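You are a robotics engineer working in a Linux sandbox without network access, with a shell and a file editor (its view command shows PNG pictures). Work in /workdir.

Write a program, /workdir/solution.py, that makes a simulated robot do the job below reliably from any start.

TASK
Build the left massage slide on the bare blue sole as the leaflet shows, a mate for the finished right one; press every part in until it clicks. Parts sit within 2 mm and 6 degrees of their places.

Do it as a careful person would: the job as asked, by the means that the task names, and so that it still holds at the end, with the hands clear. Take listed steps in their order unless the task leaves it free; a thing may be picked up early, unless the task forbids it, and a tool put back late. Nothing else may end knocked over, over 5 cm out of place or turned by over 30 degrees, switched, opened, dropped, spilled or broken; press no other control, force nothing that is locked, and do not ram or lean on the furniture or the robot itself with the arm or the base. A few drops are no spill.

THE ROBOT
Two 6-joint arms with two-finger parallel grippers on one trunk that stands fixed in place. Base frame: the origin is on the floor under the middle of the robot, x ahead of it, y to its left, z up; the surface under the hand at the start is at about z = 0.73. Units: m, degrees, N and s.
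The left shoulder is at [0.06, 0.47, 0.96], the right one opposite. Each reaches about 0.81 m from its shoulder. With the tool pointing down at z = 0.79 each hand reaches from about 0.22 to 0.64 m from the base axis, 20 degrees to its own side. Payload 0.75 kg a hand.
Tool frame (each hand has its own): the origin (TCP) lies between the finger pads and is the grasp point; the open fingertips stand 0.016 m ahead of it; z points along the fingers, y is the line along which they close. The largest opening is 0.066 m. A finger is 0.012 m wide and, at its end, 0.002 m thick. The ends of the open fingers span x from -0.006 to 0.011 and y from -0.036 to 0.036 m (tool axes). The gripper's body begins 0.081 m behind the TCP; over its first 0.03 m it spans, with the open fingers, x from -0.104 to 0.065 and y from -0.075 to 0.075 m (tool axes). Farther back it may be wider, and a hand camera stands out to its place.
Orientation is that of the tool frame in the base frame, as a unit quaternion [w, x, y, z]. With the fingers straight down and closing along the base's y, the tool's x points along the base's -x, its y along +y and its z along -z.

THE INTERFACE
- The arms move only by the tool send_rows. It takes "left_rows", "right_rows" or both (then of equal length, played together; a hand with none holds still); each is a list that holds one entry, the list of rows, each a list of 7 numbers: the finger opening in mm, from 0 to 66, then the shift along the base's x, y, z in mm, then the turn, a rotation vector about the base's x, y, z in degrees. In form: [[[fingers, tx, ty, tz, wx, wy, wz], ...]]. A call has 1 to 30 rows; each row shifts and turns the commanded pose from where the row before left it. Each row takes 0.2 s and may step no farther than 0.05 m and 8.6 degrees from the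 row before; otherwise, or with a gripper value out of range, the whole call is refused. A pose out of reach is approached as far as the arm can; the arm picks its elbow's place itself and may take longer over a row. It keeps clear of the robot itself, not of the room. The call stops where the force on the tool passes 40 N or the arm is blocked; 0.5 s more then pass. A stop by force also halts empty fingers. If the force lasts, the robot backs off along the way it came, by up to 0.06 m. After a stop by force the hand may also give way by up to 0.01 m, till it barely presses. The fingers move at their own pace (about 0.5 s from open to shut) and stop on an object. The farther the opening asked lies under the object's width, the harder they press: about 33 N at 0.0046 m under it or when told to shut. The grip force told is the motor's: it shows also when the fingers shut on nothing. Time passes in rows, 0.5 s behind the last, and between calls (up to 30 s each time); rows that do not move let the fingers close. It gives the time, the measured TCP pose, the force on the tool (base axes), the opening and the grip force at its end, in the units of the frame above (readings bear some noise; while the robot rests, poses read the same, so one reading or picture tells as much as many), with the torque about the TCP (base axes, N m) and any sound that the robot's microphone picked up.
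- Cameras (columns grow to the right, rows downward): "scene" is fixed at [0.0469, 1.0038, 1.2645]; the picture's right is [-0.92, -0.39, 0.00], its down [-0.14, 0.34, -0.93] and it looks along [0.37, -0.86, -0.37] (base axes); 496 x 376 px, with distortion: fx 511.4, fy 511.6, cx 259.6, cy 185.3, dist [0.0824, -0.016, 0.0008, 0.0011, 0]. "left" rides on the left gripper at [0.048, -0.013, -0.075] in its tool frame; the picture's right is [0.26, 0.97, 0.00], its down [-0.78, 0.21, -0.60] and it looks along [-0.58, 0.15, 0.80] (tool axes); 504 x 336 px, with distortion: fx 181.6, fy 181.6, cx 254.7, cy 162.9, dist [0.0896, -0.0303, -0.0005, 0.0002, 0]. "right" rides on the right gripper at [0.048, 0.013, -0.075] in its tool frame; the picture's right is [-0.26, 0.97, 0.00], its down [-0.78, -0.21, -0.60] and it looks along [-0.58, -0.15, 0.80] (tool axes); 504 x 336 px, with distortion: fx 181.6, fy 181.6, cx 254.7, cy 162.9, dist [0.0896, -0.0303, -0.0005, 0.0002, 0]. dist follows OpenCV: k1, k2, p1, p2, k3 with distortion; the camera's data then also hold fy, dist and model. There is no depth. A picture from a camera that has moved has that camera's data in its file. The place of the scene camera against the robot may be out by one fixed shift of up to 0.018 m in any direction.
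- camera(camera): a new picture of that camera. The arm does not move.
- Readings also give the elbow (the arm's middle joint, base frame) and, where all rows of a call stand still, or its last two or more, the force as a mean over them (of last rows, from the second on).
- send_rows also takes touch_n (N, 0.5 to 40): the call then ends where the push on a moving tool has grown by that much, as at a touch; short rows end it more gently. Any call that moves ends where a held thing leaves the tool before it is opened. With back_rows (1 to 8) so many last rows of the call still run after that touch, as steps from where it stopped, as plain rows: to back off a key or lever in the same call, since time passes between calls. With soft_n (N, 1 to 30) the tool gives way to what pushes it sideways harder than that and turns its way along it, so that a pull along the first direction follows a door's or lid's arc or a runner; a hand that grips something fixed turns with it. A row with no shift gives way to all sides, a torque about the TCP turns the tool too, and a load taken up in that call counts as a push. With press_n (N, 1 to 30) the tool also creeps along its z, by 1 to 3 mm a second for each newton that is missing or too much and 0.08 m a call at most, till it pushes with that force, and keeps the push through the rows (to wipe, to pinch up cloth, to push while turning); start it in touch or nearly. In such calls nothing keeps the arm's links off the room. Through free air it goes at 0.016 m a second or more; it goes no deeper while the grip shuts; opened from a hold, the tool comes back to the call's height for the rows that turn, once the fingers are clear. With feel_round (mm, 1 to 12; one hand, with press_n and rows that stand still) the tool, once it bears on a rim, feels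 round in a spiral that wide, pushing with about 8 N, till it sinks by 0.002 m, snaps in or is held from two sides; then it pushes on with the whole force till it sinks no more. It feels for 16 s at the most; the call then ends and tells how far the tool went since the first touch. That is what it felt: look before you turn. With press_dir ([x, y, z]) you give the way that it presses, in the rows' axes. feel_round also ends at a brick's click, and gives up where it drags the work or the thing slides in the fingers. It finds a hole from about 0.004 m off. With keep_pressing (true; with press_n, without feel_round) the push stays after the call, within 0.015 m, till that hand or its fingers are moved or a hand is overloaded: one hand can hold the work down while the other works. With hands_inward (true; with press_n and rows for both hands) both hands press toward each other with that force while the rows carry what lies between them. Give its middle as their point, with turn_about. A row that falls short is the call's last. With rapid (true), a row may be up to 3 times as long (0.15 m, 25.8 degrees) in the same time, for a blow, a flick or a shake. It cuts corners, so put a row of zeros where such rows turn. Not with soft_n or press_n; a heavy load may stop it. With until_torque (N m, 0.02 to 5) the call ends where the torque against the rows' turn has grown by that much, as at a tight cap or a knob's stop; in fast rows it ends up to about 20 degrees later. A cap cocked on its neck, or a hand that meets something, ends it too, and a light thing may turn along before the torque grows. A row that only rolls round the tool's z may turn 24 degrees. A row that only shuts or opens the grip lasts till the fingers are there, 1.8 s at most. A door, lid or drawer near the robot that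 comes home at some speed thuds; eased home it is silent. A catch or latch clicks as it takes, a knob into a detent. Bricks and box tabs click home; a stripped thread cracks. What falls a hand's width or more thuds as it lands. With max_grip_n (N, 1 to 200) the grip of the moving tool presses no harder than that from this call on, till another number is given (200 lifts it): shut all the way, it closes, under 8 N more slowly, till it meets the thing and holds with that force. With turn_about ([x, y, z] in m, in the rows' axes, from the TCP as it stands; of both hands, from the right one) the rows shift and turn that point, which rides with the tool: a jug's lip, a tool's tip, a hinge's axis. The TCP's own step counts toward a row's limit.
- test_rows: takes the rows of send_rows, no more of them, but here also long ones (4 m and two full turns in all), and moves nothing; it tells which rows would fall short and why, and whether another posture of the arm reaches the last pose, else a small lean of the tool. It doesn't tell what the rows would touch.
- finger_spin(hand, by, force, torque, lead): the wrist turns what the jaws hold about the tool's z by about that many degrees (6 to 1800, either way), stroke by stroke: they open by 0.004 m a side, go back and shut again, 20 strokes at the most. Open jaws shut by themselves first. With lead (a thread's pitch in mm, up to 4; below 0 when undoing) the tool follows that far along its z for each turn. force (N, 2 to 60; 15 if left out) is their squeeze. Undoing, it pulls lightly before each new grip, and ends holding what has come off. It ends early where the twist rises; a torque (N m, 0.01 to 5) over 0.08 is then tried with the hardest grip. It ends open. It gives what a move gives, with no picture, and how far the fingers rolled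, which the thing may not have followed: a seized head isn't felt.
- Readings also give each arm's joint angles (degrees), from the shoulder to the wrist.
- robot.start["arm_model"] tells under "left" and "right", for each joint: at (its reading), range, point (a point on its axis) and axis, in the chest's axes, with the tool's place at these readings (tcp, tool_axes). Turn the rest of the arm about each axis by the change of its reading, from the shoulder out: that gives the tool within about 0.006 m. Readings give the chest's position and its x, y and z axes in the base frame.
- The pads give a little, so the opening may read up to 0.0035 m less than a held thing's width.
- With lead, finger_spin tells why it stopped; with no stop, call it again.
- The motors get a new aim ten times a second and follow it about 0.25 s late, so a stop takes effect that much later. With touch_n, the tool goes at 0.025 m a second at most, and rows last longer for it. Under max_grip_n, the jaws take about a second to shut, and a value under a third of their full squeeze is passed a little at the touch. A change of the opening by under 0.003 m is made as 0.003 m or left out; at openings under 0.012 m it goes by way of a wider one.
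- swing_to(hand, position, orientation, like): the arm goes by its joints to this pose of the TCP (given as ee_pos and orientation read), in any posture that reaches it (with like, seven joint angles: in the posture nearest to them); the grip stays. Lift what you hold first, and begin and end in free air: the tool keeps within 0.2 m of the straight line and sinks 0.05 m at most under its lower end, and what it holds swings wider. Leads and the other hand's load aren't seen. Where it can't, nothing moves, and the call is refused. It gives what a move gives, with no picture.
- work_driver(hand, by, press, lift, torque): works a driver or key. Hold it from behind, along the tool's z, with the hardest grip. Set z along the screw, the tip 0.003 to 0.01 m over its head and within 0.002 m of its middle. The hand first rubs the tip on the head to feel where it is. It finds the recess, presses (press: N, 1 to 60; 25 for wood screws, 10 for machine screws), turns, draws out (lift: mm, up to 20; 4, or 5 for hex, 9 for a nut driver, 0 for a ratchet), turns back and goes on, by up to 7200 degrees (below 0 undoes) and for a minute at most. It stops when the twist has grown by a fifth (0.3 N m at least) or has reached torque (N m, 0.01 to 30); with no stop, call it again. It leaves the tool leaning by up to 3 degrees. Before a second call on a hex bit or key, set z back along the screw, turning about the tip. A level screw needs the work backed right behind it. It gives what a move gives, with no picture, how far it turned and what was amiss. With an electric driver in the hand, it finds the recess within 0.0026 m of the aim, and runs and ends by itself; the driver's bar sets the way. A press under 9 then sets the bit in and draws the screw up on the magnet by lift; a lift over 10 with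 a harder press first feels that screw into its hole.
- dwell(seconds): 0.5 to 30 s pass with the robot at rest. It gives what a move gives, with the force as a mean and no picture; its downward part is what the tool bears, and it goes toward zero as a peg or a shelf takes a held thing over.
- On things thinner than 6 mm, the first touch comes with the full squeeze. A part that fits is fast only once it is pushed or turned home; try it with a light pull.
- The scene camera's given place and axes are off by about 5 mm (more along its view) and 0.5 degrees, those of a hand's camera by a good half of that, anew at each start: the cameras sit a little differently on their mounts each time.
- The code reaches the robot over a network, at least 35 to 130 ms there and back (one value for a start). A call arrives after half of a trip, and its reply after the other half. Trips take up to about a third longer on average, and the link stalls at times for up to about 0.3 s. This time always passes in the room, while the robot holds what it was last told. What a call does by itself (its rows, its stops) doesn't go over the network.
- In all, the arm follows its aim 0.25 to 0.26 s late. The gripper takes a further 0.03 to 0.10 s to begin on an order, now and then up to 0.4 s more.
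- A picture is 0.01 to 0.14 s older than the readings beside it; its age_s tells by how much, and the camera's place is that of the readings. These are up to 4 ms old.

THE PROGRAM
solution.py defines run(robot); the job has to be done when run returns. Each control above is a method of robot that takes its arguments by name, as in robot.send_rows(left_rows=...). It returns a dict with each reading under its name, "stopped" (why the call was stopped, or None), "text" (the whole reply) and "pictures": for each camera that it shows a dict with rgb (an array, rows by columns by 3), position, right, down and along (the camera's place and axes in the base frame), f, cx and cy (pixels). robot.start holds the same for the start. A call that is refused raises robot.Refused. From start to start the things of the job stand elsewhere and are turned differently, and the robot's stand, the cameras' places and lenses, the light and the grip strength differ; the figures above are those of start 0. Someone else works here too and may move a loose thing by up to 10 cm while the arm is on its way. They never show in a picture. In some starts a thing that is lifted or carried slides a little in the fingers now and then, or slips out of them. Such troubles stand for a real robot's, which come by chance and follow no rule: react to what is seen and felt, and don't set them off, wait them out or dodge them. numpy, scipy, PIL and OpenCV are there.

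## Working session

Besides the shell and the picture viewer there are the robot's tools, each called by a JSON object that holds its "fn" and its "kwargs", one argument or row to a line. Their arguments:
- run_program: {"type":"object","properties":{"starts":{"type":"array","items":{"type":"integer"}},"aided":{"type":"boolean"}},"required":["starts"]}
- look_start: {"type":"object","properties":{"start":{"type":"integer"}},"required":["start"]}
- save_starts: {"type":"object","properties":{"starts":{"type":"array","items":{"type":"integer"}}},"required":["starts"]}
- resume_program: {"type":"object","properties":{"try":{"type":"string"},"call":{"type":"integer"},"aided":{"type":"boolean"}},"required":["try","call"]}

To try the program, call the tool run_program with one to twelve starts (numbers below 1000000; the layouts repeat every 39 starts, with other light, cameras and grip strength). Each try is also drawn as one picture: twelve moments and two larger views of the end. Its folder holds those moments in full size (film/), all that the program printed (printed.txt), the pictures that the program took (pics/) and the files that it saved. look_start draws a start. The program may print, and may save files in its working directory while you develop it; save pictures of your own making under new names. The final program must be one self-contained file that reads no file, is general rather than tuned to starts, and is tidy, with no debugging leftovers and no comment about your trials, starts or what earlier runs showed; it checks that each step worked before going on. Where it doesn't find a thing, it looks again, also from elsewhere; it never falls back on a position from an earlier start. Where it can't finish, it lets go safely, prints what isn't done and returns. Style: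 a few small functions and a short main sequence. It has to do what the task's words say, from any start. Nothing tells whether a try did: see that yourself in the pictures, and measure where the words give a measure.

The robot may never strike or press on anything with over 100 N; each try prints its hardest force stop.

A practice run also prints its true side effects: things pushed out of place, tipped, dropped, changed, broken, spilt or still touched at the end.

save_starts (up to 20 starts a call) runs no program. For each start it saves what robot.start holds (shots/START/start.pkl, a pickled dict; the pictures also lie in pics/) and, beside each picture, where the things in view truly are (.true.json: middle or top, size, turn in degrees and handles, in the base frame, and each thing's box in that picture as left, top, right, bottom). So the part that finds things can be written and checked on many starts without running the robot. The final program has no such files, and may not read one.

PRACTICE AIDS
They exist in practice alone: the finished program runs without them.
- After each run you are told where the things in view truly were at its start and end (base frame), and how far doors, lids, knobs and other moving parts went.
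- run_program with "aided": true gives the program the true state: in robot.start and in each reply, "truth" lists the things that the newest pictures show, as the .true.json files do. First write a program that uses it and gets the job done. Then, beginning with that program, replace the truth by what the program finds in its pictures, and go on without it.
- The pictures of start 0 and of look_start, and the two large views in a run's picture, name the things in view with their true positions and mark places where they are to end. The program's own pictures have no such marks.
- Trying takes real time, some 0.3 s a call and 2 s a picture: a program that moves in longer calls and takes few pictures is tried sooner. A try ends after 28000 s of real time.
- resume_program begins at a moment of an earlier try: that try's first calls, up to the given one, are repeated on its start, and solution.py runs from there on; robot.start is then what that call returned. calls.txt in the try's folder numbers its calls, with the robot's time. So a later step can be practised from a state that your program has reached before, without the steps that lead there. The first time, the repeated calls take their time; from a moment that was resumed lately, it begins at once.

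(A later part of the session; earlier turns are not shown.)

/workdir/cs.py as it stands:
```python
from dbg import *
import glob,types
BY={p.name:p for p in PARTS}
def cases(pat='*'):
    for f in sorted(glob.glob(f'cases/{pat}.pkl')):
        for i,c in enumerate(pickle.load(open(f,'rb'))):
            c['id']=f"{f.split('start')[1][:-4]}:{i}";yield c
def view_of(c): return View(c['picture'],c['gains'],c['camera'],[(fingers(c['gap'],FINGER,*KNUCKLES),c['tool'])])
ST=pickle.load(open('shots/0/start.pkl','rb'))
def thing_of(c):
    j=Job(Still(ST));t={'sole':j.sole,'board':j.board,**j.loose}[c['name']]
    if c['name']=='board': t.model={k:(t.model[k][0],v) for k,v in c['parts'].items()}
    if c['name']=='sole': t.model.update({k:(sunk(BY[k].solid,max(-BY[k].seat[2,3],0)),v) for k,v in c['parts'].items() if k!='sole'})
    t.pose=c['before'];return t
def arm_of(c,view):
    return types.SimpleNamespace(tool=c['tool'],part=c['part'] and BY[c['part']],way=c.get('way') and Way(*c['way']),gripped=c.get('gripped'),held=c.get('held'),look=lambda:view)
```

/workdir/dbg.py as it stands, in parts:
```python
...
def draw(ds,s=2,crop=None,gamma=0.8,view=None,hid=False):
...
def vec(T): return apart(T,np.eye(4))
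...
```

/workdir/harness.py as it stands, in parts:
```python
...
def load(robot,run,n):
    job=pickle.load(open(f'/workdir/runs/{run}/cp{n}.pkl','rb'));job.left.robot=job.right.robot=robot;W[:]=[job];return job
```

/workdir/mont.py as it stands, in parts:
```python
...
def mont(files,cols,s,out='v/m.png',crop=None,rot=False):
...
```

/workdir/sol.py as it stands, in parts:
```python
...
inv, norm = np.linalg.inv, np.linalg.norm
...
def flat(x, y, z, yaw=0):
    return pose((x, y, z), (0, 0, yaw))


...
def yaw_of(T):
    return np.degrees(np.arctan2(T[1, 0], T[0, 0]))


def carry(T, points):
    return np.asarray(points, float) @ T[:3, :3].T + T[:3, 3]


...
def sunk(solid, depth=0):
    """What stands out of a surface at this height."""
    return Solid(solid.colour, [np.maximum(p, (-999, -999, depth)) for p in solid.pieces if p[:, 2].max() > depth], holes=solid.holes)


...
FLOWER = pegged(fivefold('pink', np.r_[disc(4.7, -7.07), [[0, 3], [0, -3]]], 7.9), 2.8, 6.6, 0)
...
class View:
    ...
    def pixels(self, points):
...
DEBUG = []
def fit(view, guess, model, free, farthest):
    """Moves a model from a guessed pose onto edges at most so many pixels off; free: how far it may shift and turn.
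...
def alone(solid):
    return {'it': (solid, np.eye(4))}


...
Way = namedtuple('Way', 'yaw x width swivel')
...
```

```bash
cd /workdir; for r in 163 169 161 166; do grep -A24 "mount flower" runs/032_start$r/log.txt | sed -n '/turn flower/,/DONE flower/p' | cut -c1-300 | tail -13; echo; done; python tab.py 032 2>&1 | tail -30 | cut -c1-220
```

```text
    nudge tcp 421.4 161.2 764.8 F2 | tcp 421.6 161.4 763.4 F2 | tcp 422.3 160.3 761.9 F3 
    grip 0 gap 21.5 tcp 422.4 159.7 761.6 F4 
  turn flower -3.2
  see board 489.5 248.2 742.1 -11.3 0.1 0.2 d117 [1.00 n49]
  see sole 409.0 -29.1 749.4 -91.6 -0.3 0.1 d118 [1.00 n50] [1.00 n50] rel 1.5 -10.5 45.3 -2.4 0.0 -1.1 | slip 0.8 -0.8 0.4 0.1 -0.3 0.5
  see sole 409.4 -28.9 749.6 -91.5 -0.2 -0.3 d119 [0.92 n53] [0.94 n1050] rel -0.6 1.6 26.0 0.7 -0.4 -0.1 | slip 0.7 -0.7 0.4 0.1 -0.2 0.6
  see sole 409.0 -28.9 749.4 -91.4 -0.2 -0.2 d120 [0.94 n50] [0.94 n976] rel 0.3 -2.7 12.2 -0.3 -0.0 0.5 | slip 0.7 -0.8 0.4 0.1 -0.3 0.8
    nudge 0.6 -0.3 11.0 F2 | 0.1 0.9 10.8 F2 | 0.1 0.9 10.3 F2 | 1.6 -0.8 8.9 F2 | 0.4 0.1 8.4 F2 | -1.0 -1.0 6.2 F2 | -0.9 -1.0 6.1 F2 | -0.1 -0.5 2.9 F1 
  see sole 408.7 -28.9 749.6 -91.4 -0.2 -0.3 d121 [0.96 n52] [0.96 n52] rel -0.3 -0.1 2.7 0.5 0.6 -0.5 | slip 0.8 -0.8 0.4 0.1 -0.3 0.3
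    nudge 0.6 0.2 2.4 F2 
    push 8: 0.1 0.5 1.4 F5 | 14: -0.1 0.7 0.2 F14 | 20: 0.1 0.9 -0.7 F19 heard: snap| 0: -0.3 0.3 -0.8 F6 | 0: -0.5 -0.2 -0.9 F-1 
    grip 31 gap 31.4 tcp 346.4 -27.9 810.8 F-1 
DONE flower

    nudge tcp 493.0 75.1 765.7 F2 | tcp 492.6 73.5 764.6 F3 | tcp 494.9 73.0 765.1 F2 | tcp 493.5 74.3 763.1 F2 | tcp 491.3 74.4 760.4 F2 
    grip 0 gap 21.5 tcp 491.4 74.3 759.9 F3 
  turn flower 3.1
  see board 475.9 185.6 741.3 35.3 -0.0 0.4 d117 [0.98 n48]
  see sole 402.3 -39.5 749.3 -90.8 -0.3 0.3 d118 [1.00 n49] [1.00 n49] rel -3.6 -2.9 55.6 -3.0 0.7 -1.1 | slip 0.2 0.1 0.7 -0.1 -0.1 -0.1
  see sole 402.3 -39.1 749.4 -90.8 -0.2 0.2 d119 [1.00 n49] [1.00 n49] rel -2.1 0.9 22.7 0.1 0.1 -0.2 | slip 0.2 0.1 0.8 -0.1 -0.1 -0.1
  see sole 402.0 -39.2 749.1 -90.9 -0.0 0.0 d120 [1.00 n50] [1.00 n50] rel -0.7 -1.5 12.1 0.0 0.1 -0.3 | slip 0.1 0.1 0.8 -0.1 -0.2 -0.2
    nudge 0.4 0.1 10.8 F2 | 0.1 -0.5 9.3 F2 | 0.1 -0.5 8.9 F2 | 0.3 0.1 7.0 F2 | -0.9 0.3 4.4 F2 | -0.2 -0.2 4.7 F2 | -0.5 -0.2 3.9 F2 | -0.3 -0.2 1.9 F4 
  see sole 401.8 -39.0 748.8 -90.9 -0.1 -0.1 d121 [0.96 n50] [0.96 n50] rel -0.2 0.1 2.3 0.4 -0.0 0.0 | slip 0.1 0.1 0.9 -0.1 -0.1 -0.2
    nudge -0.0 0.1 2.2 F5 
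    push 8: 0.3 0.2 1.8 F10 | 14: 0.2 0.2 1.9 F11 | 20: -0.3 0.2 1.1 F19 heard: snap| 0: -0.4 -0.1 1.0 F6 | 0: -0.1 0.0 1.2 F-2 
    grip 31 gap 31.5 tcp 340.1 -36.6 811.0 F0 
DONE flower

    nudge tcp 342.2 116.1 762.8 F3 | tcp 343.3 112.8 762.8 F3 | tcp 343.5 113.4 761.8 F2 
    grip 0 gap 21.4 tcp 343.7 113.4 761.4 F2 
  turn flower -1.2
  see board 400.0 209.2 742.2 -4.4 -0.0 0.1 d117 [1.00 n49]
  see sole 389.1 -34.0 750.1 -92.6 -0.3 -0.3 d118 [0.92 n49] [0.94 n1165] rel -4.9 8.1 44.7 -2.4 -0.4 -1.5 | slip 0.4 -0.6 0.2 0.0 -0.2 -0.3
  see sole 389.4 -33.8 749.6 -92.3 -0.2 -0.2 d119 [0.94 n52] [0.94 n52] rel 1.3 0.8 24.8 0.2 0.2 -0.4 | slip 0.7 -0.5 0.1 0.0 -0.1 -0.1
  see sole 389.2 -33.6 749.7 -92.3 -0.1 -0.2 d120 [0.94 n52] [0.94 n52] rel -0.9 0.1 14.0 0.4 -0.2 0.5 | slip 0.7 -0.6 0.1 0.1 -0.3 0.4
    nudge 0.0 0.3 10.6 F2 | -0.7 0.3 9.3 F2 | -0.8 0.2 9.0 F2 | -1.6 -0.6 6.6 F1 | 0.2 -0.0 6.7 F2 | 0.5 -0.6 5.5 F2 | 0.5 -0.5 5.5 F4 | 1.2 0.5 5.4 F6 | -1.5 -0.4 1.1 F2 
  see sole 389.0 -33.0 749.4 -92.8 -0.1 -0.4 d121 [0.98 n51] [0.98 n51] rel -0.7 -0.2 1.6 0.1 0.1 -0.2 | slip 0.6 -0.7 0.2 0.1 -0.3 -0.2
    nudge -0.7 -0.1 1.6 F2 
    push 8: -0.4 -0.0 1.0 F8 | 14: -0.7 -0.1 0.6 F12 | 20: -0.6 0.1 -0.8 F20 heard: snap| 0: -0.8 -0.0 -0.4 F5 | 0: -0.2 0.4 -0.2 F-3 
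    grip 31 gap 31.2 tcp 328.1 -30.9 811.5 F-2 
DONE flower

    nudge tcp 399.7 132.3 762.7 F2 | tcp 401.0 130.5 762.7 F2 | tcp 400.5 130.9 760.6 F2 
    grip 0 gap 21.4 tcp 400.5 131.1 760.5 F2 
  turn flower -1.7
  see board 465.2 221.4 741.7 -9.4 0.2 0.3 d120 [1.00 n47]
  see sole 398.2 -36.2 750.9 -92.3 -0.2 0.1 d121 [1.00 n48] [1.00 n48] rel -2.9 1.7 44.9 -2.3 -0.1 -1.3 | slip 0.3 -0.4 0.4 0.1 -0.2 0.4
  see sole 398.1 -36.1 751.0 -92.2 -0.1 -0.4 d122 [1.00 n47] [1.00 n47] rel -1.2 1.1 22.7 0.2 -0.7 0.3 | slip 0.3 -0.4 0.4 0.1 -0.2 0.5
  see sole 397.9 -36.1 750.9 -92.3 0.0 -0.6 d123 [1.00 n47] [1.00 n47] rel -2.1 -0.4 16.4 0.1 -0.5 0.5 | slip 0.4 -0.5 0.3 0.1 -0.3 0.7
    nudge 0.0 -1.3 10.6 F1 | -0.3 -0.1 8.5 F1 | 0.5 0.2 8.4 F2 | 0.7 0.4 7.5 F1 | 1.0 0.6 7.4 F2 | 0.8 0.5 7.2 F2 | -0.6 -0.8 6.5 F2 | -0.1 -0.6 5.6 F2 | 0.4 -0.4 5.4 F2 | 1.7 0.4 5.3 F3 | 0.1 0.3 4.1 F2 | -0.8 -0.2 2.0 F2 
  see sole 398.2 -36.1 751.0 -92.0 -0.0 -0.7 d124 [0.98 n48] [0.98 n48] rel -1.3 -0.3 2.1 0.4 0.3 -1.1 | slip 0.3 -0.4 0.5 0.1 -0.2 0.1
    nudge -1.0 -0.3 2.1 F2 
    push 8: -1.5 -0.6 1.3 F9 | 14: -1.0 -0.4 -0.1 F15 heard: snap| 0: -1.3 -0.4 0.0 F4 | 0: -1.4 -0.6 0.3 F-3 
    grip 31 gap 31.4 tcp 337.4 -33.9 812.5 F-2 
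DONE flower

   green stud at 0, -44 17 15 tries 2 16 sup [0.94, 0.94, 0.91] slip [0.4, -0.5, 0.1, -0.5, 0.2, 0.0] [0.3, -0.3, 0.2, -0.4, 0.2, 0.0] ('-1.6', '-1.0', '-0.5') 21 D-44
   flower 22 20 tries 2 11 sup [1.0, 1.0, 0.96] slip [0.5, 0.7, 0.5, 0.1, 0.2, -0.1] [0.4, 0.8, 0.6, -0.0, 0.0, -0.4] ('0.6', '-0.0', '-0.2') 15 Dflower
   star 22 25 tries 2 11 sup [0.87, 0.78, 0.76] slip [0.4, -0.2, -0.1, -0.0, -0.1, 0.3] [0.5, -0.2, -0.2, -0.0, -0.1, -0.1] ('0.1', '0.5', '-0.8') 16 Dstar
runs/032_start165/log.txt
   heel cushion 48 30 tries 1 6 sup [0.83, 0.81, 0.99] slip [0.0, -0.2, -0.3, -0.6, 0.2, -0.1] [1.1, 1.5, 1.6, 1.7, -0.8, 0.2] ('-4.3', '-1.2', '0.0') 20 Dcushion
   yellow stud at 0, -7 17 15 tries 2 19 sup [0.65, 0.7, 0.77] slip [0.1, -0.3, 0.1, -0.4, -0.0, -0.0] [0.1, -0.1, 0.3, -0.4, -0.0, 0.0] ('-1.1', '-0.3', '0.7') 15 D-75
   flower 22 10 tries 3 26 sup [1.0, 0.96, 0.94] slip [0.4, 0.0, -0.4, -0.0, 0.1, -0.3] [0.4, -0.1, -0.3, 0.0, -0.0, 0.3] ('-1.1', '-0.0', '0.2') 16 Dflower
   star 22 25 tries 2 10 sup [0.93, 0.96, 0.96] slip [0.7, -0.1, -0.5, 0.0, 0.1, 0.6] [0.4, -0.2, -0.2, -0.0, -0.0, 0.1] ('-0.8', '-0.0', '-0.5') 18 Dstar
runs/032_start166/log.txt
   heel cushion 48 15 tries 1 10 sup [0.78, 0.86, 0.93] slip [0.0, 0.1, -0.6, -0.1, -0.0, 0.1] [-0.1, -1.0, 1.1, -1.3, 0.1, -0.4] ('-2.4', '-1.3', '-0.5') 20 Dcushion
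   flower 22 10 tries 2 13 sup [1.0, 1.0, 1.0] slip [0.3, -0.4, 0.4, 0.1, -0.2, 0.4] [0.4, -0.5, 0.3, 0.1, -0.3, 0.7] ('-1.0', '-0.4', '-0.1') 15 Dflower
   star 22 20 tries 3 17 sup [0.99, 0.99, 0.99] slip [0.5, -0.4, -0.0, 0.2, -0.3, -0.0] [0.5, -0.4, 0.0, 0.1, -0.1, -0.5] ('-0.9', '-1.0', '-0.6') 18 Dstar
runs/032_start167/log.txt
   yellow stud at -28,  17 5 tries 4 33 sup [0.74, 0.8, 0.71] slip [-0.3, -0.5, -0.5, 0.1, 0.3, -0.0] [-0.5, -0.2, -0.1, 0.1, 0.4, -0.0] ('-2.3', '-1.5', '-0.7') 15 D-44
   green stud at 20, -1 17 20 tries 1 9 sup [1.0, 1.0, 0.87] slip [1.4, -0.4, -0.4, 0.0, -0.6, 0.0] [1.2, -0.5, -0.4, -0.1, -0.3, 0.0] ('-2.1', '-1.1', '-0.8') 15 D-10
   flower 22 10 tries 2 12 sup [1.0, 0.96, 0.98] slip [1.5, 0.5, 2.2, -0.0, -0.2, -2.1] [1.4, 0.5, 2.2, -0.0, -0.2, -2.7] ('-0.6', '-0.5', '-0.0') 15 Dflower
   star 22 15 tries 2 11 sup [0.9, 0.9, 0.94] slip [-0.1, 0.5, 0.3, -0.0, 0.1, 0.7] [-0.2, 0.4, 0.4, -0.0, 0.1, 0.5] ('-0.7', '0.1', '-0.5') 18 Dstar
runs/032_start168/log.txt
   heel cushion 48 20 tries 1 11 sup [0.55, 0.87, 0.91] slip [0.2, 0.1, 0.7, -0.0, 0.1, -0.1] [1.3, 0.6, 1.7, 0.9, -1.2, 0.2] ('-1.4', '-0.7', '-0.1') 24 Dcushion
   toe ridge 15 30 tries 1 10 sup [0.64, 0.57, 0.61] slip [-0.0, 0.2, 0.2, 0.0, -0.2, -0.1] [0.6, 0.1, -0.8, 0.1, -0.2, -0.1] ('-1.4', '-0.2', '-0.4') 19 Dridge
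   arch pad 54 35 tries 1 9 sup [1.0, 0.99, 0.93] slip [0.4, -0.3, -0.1, -0.4, -0.1, 0.6] [0.4, -0.5, -0.2, -0.5, -0.1, 0.6] ('-1.1', '1.1', '-0.1') 15 Dpad
   red stud at -28, -75 17 5 tries 2 16 sup [1.0, 0.88, 0.85] slip [0.5, 0.2, -0.1, -0.0, 0.3, -0.0] [0.0, 0.1, 1.0, -0.0, 0.2, -0.0] ('-0.8', '0.1', '0.4') 19 D-75
   flower 22 10 tries 3 20 sup [1.0, 0.98, 0.98] slip [0.0, -0.0, 0.1, -0.0, 0.0, 0.0] [0.1, -0.2, 0.0, 0.0, -0.1, 0.9] ('-0.9', '-0.1', '0.3') 14 Dflower
   star 22 20 tries 2 13 sup [0.95, 0.95, 0.94] slip [0.6, -0.1, -0.3, 0.1, -0.2, 0.4] [0.5, -0.2, -0.3, 0.2, -0.2, 0.5] ('0.4', '0.7', '-1.0') 18 Dstar
runs/032_start169/log.txt
   heel cushion 48 35 tries 1 9 sup [0.8, 0.67, 0.88] slip [0.1, 0.2, -0.6, 0.7, 0.3, 0.1] [0.5, -1.6, 0.9, -1.2, -0.9, -0.1] ('-2.3', '-1.0', '-0.1') 18 Dcushion
   toe ridge 52 20 tries 1 10 sup [0.97, 0.99, 0.98] slip [0.4, 0.3, 0.4, -1.0, -0.1, 0.4] [0.3, 0.5, 0.6, -1.0, -0.0, 0.5] ('-1.6', '-0.1', '1.1') 24 Dridge
   arch pad 54 25 tries 1 11 sup [1.0, 0.98, 0.96] slip [-0.3, 0.1, 0.0, 0.5, 0.1, 0.1] [-0.3, 0.0, 0.1, -0.7, 0.2, 0.2] ('-0.3', '1.2', '0.8') 19 Dpad
   flower 22 20 tries 2 9 sup [1.0, 1.0, 1.0] slip [0.2, 0.1, 0.7, -0.1, -0.1, -0.1] [0.1, 0.1, 0.8, -0.1, -0.2, -0.2] ('-0.3', '0.2', '1.1') 19 Dflower
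   star 22 25 tries 2 12 sup [0.94, 0.81, 0.83] slip [0.0, -0.4, -0.3, -0.0, -0.4, -0.3] [-0.0, -0.3, -0.3, 0.0, -0.3, -0.2] ('-0.7', '0.1', '-1.0') 20 Dstar
```

```bash
cd /workdir; for r in runs/031_* runs/032_*; do echo -n "$r "; grep -A16 "mount flower" $r/log.txt >/dev/null; awk '/mount flower/{f=1} f&&/turn flower/{printf "%s ",$3} f&&/rel/&&/slip/{printf "| %s ",$NF} /DONE flower/{f=0}' $r/log.txt; echo -n "   STAR "; awk '/mount star/{f=1} f&&/turn star/{printf "%s ",$3} f&&/rel/&&/slip/{printf "| %s ",$NF} /DONE star/{f=0}' $r/log.txt; echo; done; timeout 550 python collect.py sol_v6 runs/032_start163 runs/032_start169 runs/032_start161 runs/032_start166
```

```text
runs/031_start123 0.5 0.4 0.1 -1.4 | 1.8 | 1.8 | 2.2    STAR -0.0 0.6 0.0 -0.9 | -1.1 | -1.0 | -1.1 
runs/031_start133 0.4 -0.4 0.7 -1.0 | 1.5 | 1.6 | 1.0    STAR 0.2 -0.2 -0.4 0.3 | 0.4 | 0.3 | 0.4 
runs/031_start145 0.6 0.1 -0.3 0.6 | -0.5 | -0.4 | -0.6    STAR 0.3 -0.2 -0.3 -1.3 | 0.3 | 0.7 | 0.8 
runs/031_start148 -0.7 -0.6 -0.9 0.1 | 0.6 | 0.3 | 0.1    STAR -0.4 -0.4 -0.4 -0.5 | -0.1 | 0.0 | 0.0 
runs/031_start150 -0.2 0.5 0.1 -0.6 | 0.2 | 0.2 | 0.9    STAR -0.8 -0.4 -0.2 -0.1 | -0.6 | -0.5 | 0.4 
runs/031_start155 0.5 0.6 -0.1 1.4 | -1.0 | -1.7 | -0.3    STAR 0.7 0.1 -0.7 -1.9 | 1.1 | 1.0 | 1.0 
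runs/032_start134 0.3 -0.1 0.7 1.5 | -0.8 | 0.1 | 0.5 | -0.2    STAR -0.4 -0.2 0.3 -0.8 | 0.4 | 0.6 | 0.5 | 0.1 
runs/032_start150 -0.2 -0.2 -0.5 1.5 | 0.3 | 0.2 | 0.4 | 0.1    STAR 0.7 -0.5 -0.6 0.5 | -0.3 | -0.2 | -0.2 | -0.2 
runs/032_start155 0.5 0.4 0.3 -2.0 | 0.7 | 0.7 | 1.0 | 0.6    STAR 0.5 0.1 -0.4 0.5 | 0.5 | 0.4 | 0.7 | -0.1 
runs/032_start161 0.9 0.2 0.6 -1.2 | -0.3 | -0.1 | 0.4 | -0.2    STAR 0.2 -0.1 -0.5 -1.1 | 0.5 | 0.3 | 0.7 | 0.7 
runs/032_start162 2.3 -0.5 -0.1 -0.2 | 0.3 | -0.0 | -0.2 | 0.6    STAR 0.1 -0.3 -1.4 -1.1 | 0.2 | 0.4 | 0.2 | 0.8 
runs/032_start163 -0.4 0.3 -0.6 -3.2 | 0.5 | 0.6 | 0.8 | 0.3    STAR 0.0 0.1 -0.4 0.4 | 0.0 | 0.0 | -0.1 | -0.2 
runs/032_start164 -0.1 -0.4 -0.5 0.9 | -0.1 | -0.3 | -0.4 | -0.2    STAR 0.7 0.2 0.5 -0.1 | 0.3 | 0.5 | -0.1 | 0.2 
runs/032_start165 0.6 -0.6 -0.8 1.1 | -0.3 | 0.3 | 0.3 | 0.3 | -0.8 | 0.5 | -1.4    STAR -0.2 0.8 -1.1 0.0 | 0.6 | 0.4 | 0.1 | 0.1 
runs/032_start166 0.4 0.6 -0.3 -1.7 | 0.4 | 0.5 | 0.7 | 0.1    STAR -0.8 -0.3 0.5 -0.5 | -0.0 | -0.2 | -0.5 | 0.0 | -0.0 | -0.5 | -0.1 
runs/032_start167 0.3 -0.5 -0.2 2.5 | -2.1 | -2.5 | -2.7 | -2.3    STAR -0.4 -0.4 -0.4 -0.4 | 0.7 | 0.4 | 0.5 | 0.5 
runs/032_start168 0.0 0.1 0.6 -0.3 | 0.0 | -0.1 | 0.9 | 0.2 | 0.5 | 0.5 | -0.1    STAR -1.0 -0.0 0.7 -0.3 | 0.4 | 0.4 | 0.5 | 0.5 
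runs/032_start169 0.1 -0.3 0.2 3.1 | -0.1 | -0.1 | -0.2 | -0.2    STAR 0.5 0.9 -0.2 -4.6 | -0.3 | 0.1 | -0.2 | 0.0 
runs/032_start163 139
runs/032_start169 139
runs/032_start161 139
runs/032_start166 145
```

```bash
cd /workdir; cat > q12.py <<'EOF'
from cs import *
import sol
ims=[]
for run in '163','169','161','166':
    C=[c for c in cases('032_start'+run) if c['kind']=='observe' and c['ctx']=='flower']
    H=[c for c in C if c['part']=='flower']
    B=[c for c in C if c['wanted']=='flower']
    for c,kind in (B[-2],'b'),(B[-1],'b'),(H[0],'h'),(H[-1],'h'):
        v=view_of(c);sol.DEBUG.clear()
        if kind=='b':
            guess=c['after']@c['parts']['flower'];s,T=fit(v,guess,alone(sunk(FLOWER)),(1,1,1,.5,.5,10),4)
        else:
            a=arm_of(c,v);guess=a.tool@a.gripped;s,T=fit(v,guess,alone(FLOWER),(1.5,1.5,1.5,1,1,10),6)
        print(run,kind,round(s,2),vec(inv(guess)@T),sol.DEBUG[-1]['sd'],'in tool',vec(inv(c['tool'])@T@flat(0,0,0,0))[:3], 'yaw vs fingers',round((yaw_of(inv(T)@c['tool']@flat(0,0,0,90))+18)%36-18,1))
        u,w=v.pixels(carry(guess,[[0,0,3]]))[0].astype(int)
        f=f'v/t{len(ims)}.png';cv2.imwrite(f,draw(sol.DEBUG[-1],6,crop=(u-33,w-27,u+33,w+27)));ims.append(f)
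mont(ims,4,1)
EOF
timeout 500 python q12.py
```

```text
163 b 0.95 [ 0.01 -0.01  0.29  0.02  0.02 -0.34] [0.29 0.18 0.48 0.49 0.49 0.87] in tool [ 6.75  0.83 29.84] yaw vs fingers 0.3
163 b 0.89 [ 0.62 -0.91  0.66  0.08 -0.02 -1.97] [0.36 0.25 0.56 0.49 0.49 1.1 ] in tool [ 4.41 -0.47 17.94] yaw vs fingers 1.2
163 h 0.91 [ 0.58 -1.03  0.7   0.26 -0.02  0.8 ] [0.42 0.3  0.65 0.95 0.95 1.05] in tool [ 4.53 -0.57 17.89] yaw vs fingers 1.0
163 h 0.89 [ 0.53 -0.99  0.75  0.25 -0.03  0.11] [0.44 0.31 0.66 0.96 0.96 1.14] in tool [ 4.56 -0.52 17.83] yaw vs fingers 1.7
169 b 0.95 [-0.25  0.19  0.32 -0.03  0.03  0.52] [0.41 0.12 0.43 0.49 0.48 1.01] in tool [ 8.64 -0.11 26.95] yaw vs fingers -0.6
169 b 0.89 [ 0.24  0.13  0.75 -0.07 -0.04  2.9 ] [0.54 0.19 0.51 0.49 0.48 1.27] in tool [ 3.88  0.55 16.68] yaw vs fingers -2.7
169 h 0.91 [ 0.23  0.07  0.71 -0.36  0.01 -0.25] [0.69 0.22 0.63 0.95 0.9  1.25] in tool [ 3.9   0.49 16.74] yaw vs fingers -2.5
169 h 0.89 [ 0.05  0.07  0.86 -0.22 -0.02 -0.32] [0.69 0.23 0.63 0.94 0.89 1.31] in tool [ 4.    0.42 16.54] yaw vs fingers -2.4
161 b 0.94 [ 0.01 -0.07  0.29  0.04  0.02  0.17] [0.28 0.17 0.47 0.49 0.49 0.89] in tool [ 6.65 -0.29 30.15] yaw vs fingers -0.7
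161 b 0.91 [ 0.61 -0.68  0.43  0.02 -0.01 -1.83] [0.35 0.26 0.54 0.49 0.49 1.08] in tool [ 4.21 -0.44 18.13] yaw vs fingers 1.8
161 h 0.82 [ 0.33 -0.75  0.47  0.05 -0.03 -0.42] [0.42 0.3  0.61 0.96 0.96 1.22] in tool [ 4.51 -0.43 18.03] yaw vs fingers 2.2
161 h 0.91 [ 0.42 -0.79  0.44  0.24 -0.06 -0.18] [0.41 0.29 0.61 0.95 0.95 1.08] in tool [ 4.44 -0.5  18.08] yaw vs fingers 1.9
166 b 0.95 [-0.04 -0.09  0.42  0.03  0.   -0.85] [0.28 0.17 0.49 0.49 0.49 0.86] in tool [ 6.93 -1.03 31.94] yaw vs fingers 0.8
166 b 0.9 [ 0.48 -0.22  0.33  0.02 -0.01 -1.36] [0.37 0.26 0.54 0.49 0.49 1.12] in tool [ 3.57 -0.51 17.26] yaw vs fingers 1.1
166 h 0.9 [ 0.2  -0.41  0.53  0.17 -0.02  0.49] [0.44 0.32 0.64 0.95 0.96 1.13] in tool [ 3.88 -0.6  16.99] yaw vs fingers 0.6
166 h 0.9 [ 0.15 -0.47  0.63  0.23 -0.09  0.1 ] [0.45 0.32 0.65 0.96 0.96 1.22] in tool [ 3.92 -0.64 16.88] yaw vs fingers 1.0
```

View /workdir/v/m.png

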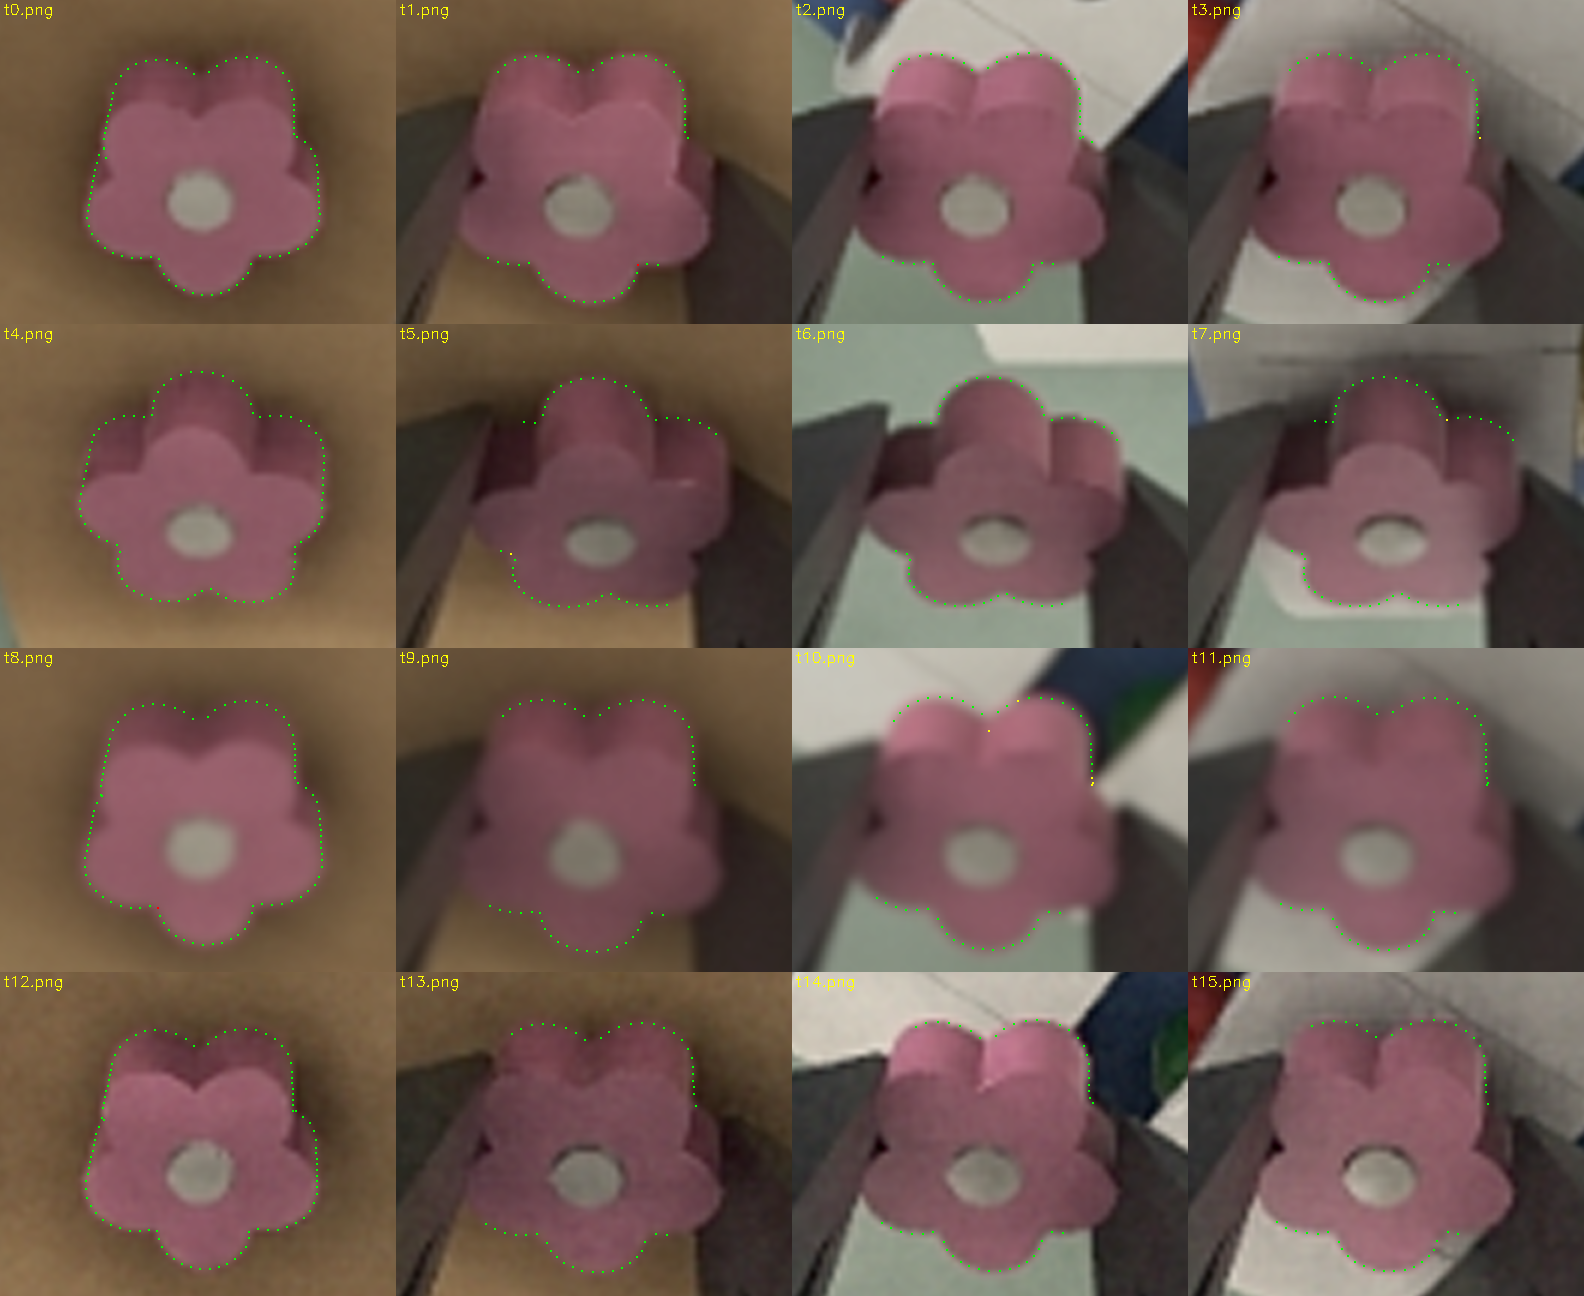

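```bash
cd /workdir; (timeout 570 python collect.py sol_v6 runs/032_start134 runs/032_start150 runs/032_start155 runs/032_start162 > c1.txt 2>&1 &) ; timeout 570 python collect.py sol_v6 runs/032_start164 runs/032_start165 runs/032_start167 runs/032_start168; cat c1.txt
```

```text
runs/032_start164 148
runs/032_start165 145
runs/032_start167 148
runs/032_start168 145
runs/032_start134 139
runs/032_start150 142
runs/032_start155 139
runs/032_start162 139
```

```bash
cd /workdir; cat > q13.py <<'EOF'
from cs import *
import sol,os
for f in sorted(glob.glob('cases/02[789]*.pkl')+glob.glob('cases/032*.pkl')):
    C=pickle.load(open(f,'rb'));out=os.path.basename(f)[:-4]
    last=max([i for i,c in enumerate(C) if c['part']=='star'] or [0])
    if not last: continue
    after=[c for c in C[last+1:] if c['kind']=='observe' and c['name']=='sole' and c['ok']]
    views=[(c,view_of(c)) for c in after[:3]+after[5:8]]
    for name in 'flower','star':
        H=[c for c in C if c['part']==name and c['kind']=='observe']
        B=[c for c in C if c.get('wanted')==name]
        c=H[-1];way=Way(*c['way'])
        dev=lambda G:(yaw_of(inv(G)@flat(0,0,0,90))-way.yaw-90+180)%360-180
        errs=[]
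        for a,v in views:
            s,T=fit(v,a['after']@BY[name].seat,alone(sunk(BY[name].solid)),(1.5,1.5,1.5,.5,.5,10),4)
            if s>.75: errs.append(yaw_of(inv(a['after']@BY[name].seat)@T))
        sol.DEBUG.clear()
        out+=f" | {name} x{way.x:4.1f} grip {-dev(c['gripped']):5.1f} held {-dev(c['held']):5.1f} final {np.median(errs) if errs else np.nan:5.1f} n{len(errs)}"
    print(out,flush=True)
    del C,views,after,H,B
EOF
timeout 570 python q13.py
```

```text
027_start100 | flower x-2.2 grip   0.0 held   0.2 final  -0.7 n6 | star x-3.9 grip   0.0 held   0.0 final  -0.6 n6
027_start114 | flower x-2.2 grip  -0.4 held  -0.0 final  -0.2 n6 | star x 3.9 grip   0.0 held  -0.4 final  -0.1 n6
027_start78 | flower x-2.2 grip  -0.2 held   0.3 final  -0.2 n4 | star x-3.9 grip  -0.3 held   0.2 final  -0.4 n6
027_start81 | flower x-2.2 grip  -0.6 held   0.2 final   0.8 n6 | star x-3.9 grip  -0.1 held  -0.8 final  -7.3 n6
027_start86 | flower x 2.2 grip  -0.5 held   0.2 final  -0.6 n6 | star x 3.9 grip  -0.6 held  -1.0 final  -1.4 n6
027_start90 | flower x 2.2 grip  -0.1 held   0.1 final  -0.3 n6 | star x 3.9 grip   0.3 held   0.1 final  -0.0 n6
027_start97 | flower x 2.2 grip  -0.5 held   2.0 final   0.3 n6 | star x 3.9 grip   0.1 held   1.7 final   3.2 n6
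027_start98 | flower x 2.2 grip   0.3 held  -0.3 final   1.1 n6 | star x 3.9 grip   5.7 held   7.0 final  -0.0 n6
028_start123 | flower x-2.2 grip -15.7 held -15.6 final   0.0 n5 | star x-3.9 grip  -0.3 held  -0.7 final   0.2 n6
028_start126 | flower x-2.2 grip  -1.7 held  -0.7 final  -0.5 n6 | star x-3.9 grip   1.9 held   1.8 final  -0.2 n6
028_start128 | flower x-2.2 grip  -0.1 held   0.3 final   0.2 n6 | star x-3.9 grip  -0.0 held   0.3 final  -0.7 n6
028_start132 | flower x 2.2 grip   4.4 held   4.8 final  -0.3 n6 | star x 3.9 grip   0.5 held   0.3 final   0.6 n6
028_start133 | flower x 2.2 grip   0.0 held  -0.1 final   0.2 n6 | star x-3.9 grip   1.6 held   0.4 final   1.0 n6
028_start134 | flower x-2.2 grip  -0.7 held  -0.2 final   0.4 n6 | star x-3.9 grip  -0.9 held  -0.1 final   0.1 n6
028_start135 | flower x-2.2 grip   0.2 held   0.9 final  -0.7 n6 | star x-3.9 grip  -1.3 held  -0.9 final   0.3 n6
028_start138 | flower x 2.2 grip   0.6 held   0.1 final   0.8 n6 | star x 3.9 grip  -1.1 held  -0.1 final  -0.1 n6
028_start141 | flower x-2.2 grip  -1.5 held  -0.3 final  -1.3 n6 | star x-3.9 grip  -0.6 held  -0.7 final   0.5 n6
028_start142 | flower x 2.2 grip   0.5 held  -0.6 final   1.9 n6 | star x 3.9 grip  -4.2 held  -4.9 final   0.6 n6
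028_start143 | flower x 2.2 grip   1.5 held   0.9 final   0.5 n6 | star x 3.9 grip   0.4 held   0.4 final  -0.3 n6
029_start140 | flower x 2.2 grip  -0.1 held   0.2 final   1.2 n6 | star x 3.9 grip  -0.1 held  -0.1 final  -0.2 n6
029_start145 | flower x 2.2 grip   0.6 held  -0.1 final   1.1 n6 | star x-3.9 grip  -2.5 held  -2.3 final   3.3 n6
029_start146 | flower x 2.2 grip  -0.3 held   0.1 final   0.9 n6 | star x 3.9 grip   7.8 held   7.2 final   0.2 n6
029_start148 | flower x-2.2 grip   0.9 held   1.3 final  -0.9 n6 | star x-3.9 grip  -0.6 held  -0.8 final   3.1 n6
029_start150 | flower x-2.2 grip   0.1 held  -0.6 final   nan n0 | star x-3.9 grip  -1.2 held  -1.0 final   0.6 n6
029_start151 | flower x-2.2 grip  -0.4 held  -0.2 final   0.2 n6 | star x-3.9 grip  -0.8 held  -0.7 final   0.7 n6
029_start152 | flower x 2.2 grip  -0.8 held  -0.6 final   0.1 n6 | star x 3.9 grip   0.2 held  -0.2 final  -0.1 n6
029_start155 | flower x-2.2 grip   0.8 held   1.6 final   nan n0 | star x-3.9 grip  -1.6 held  -0.6 final   nan n0
029_start157 | flower x 2.2 grip   1.1 held   0.6 final   1.1 n6 | star x 3.9 grip   2.3 held   1.4 final   0.2 n6
029_start158 | flower x 2.2 grip  -1.1 held  -0.8 final   0.9 n6 | star x 3.9 grip   0.7 held   1.8 final  -0.6 n6
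029_start160 | flower x-2.2 grip  -0.6 held  -0.2 final  -0.7 n6 | star x 3.9 grip   0.4 held   1.4 final  -0.0 n6
032_start134 | flower x 0.0 grip   0.6 held   0.4 final   0.2 n6 | star x-3.9 grip  -0.4 held  -0.3 final   0.6 n6
032_start150 | flower x 0.0 grip   2.0 held   2.1 final  -1.1 n6 | star x-3.9 grip   0.4 held   0.3 final  -0.3 n6
032_start155 | flower x 0.0 grip  -2.5 held  -1.9 final   1.5 n6 | star x-3.9 grip   0.7 held   0.5 final   0.8 n6
032_start161 | flower x 0.0 grip  -1.8 held  -2.0 final   1.6 n6 | star x 3.9 grip  -0.4 held   0.3 final  -0.6 n6
032_start162 | flower x 0.0 grip  -0.2 held   0.4 final  -0.3 n6 | star x-3.9 grip   0.7 held   1.5 final  -0.7 n6
032_start163 | flower x 0.0 grip  -1.8 held  -1.5 final   2.5 n6 | star x 3.9 grip   0.4 held   0.2 final   0.4 n6
032_start164 | flower x 0.0 grip   1.6 held   1.4 final  -1.6 n6 | star x-3.9 grip  -0.8 held  -0.6 final  -0.4 n6
032_start165 | flower x 0.0 grip   2.1 held   0.7 final   0.2 n6 | star x-3.9 grip   1.5 held   1.7 final   0.1 n6
032_start166 | flower x 0.0 grip  -1.1 held  -1.0 final   1.9 n6 | star x 3.9 grip  -0.7 held  -0.9 final   0.6 n6
032_start167 | flower x 0.0 grip   2.8 held   0.5 final  -1.3 n6 | star x-3.9 grip  -0.4 held   0.1 final   0.2 n6
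032_start168 | flower x 0.0 grip  -0.8 held  -0.9 final   1.6 n4 | star x 3.9 grip  -0.7 held  -0.2 final   0.1 n6
032_start169 | flower x 0.0 grip   2.7 held   2.6 final  -2.4 n6 | star x-3.9 grip  -3.1 held  -3.0 final  -1.3 n6
```

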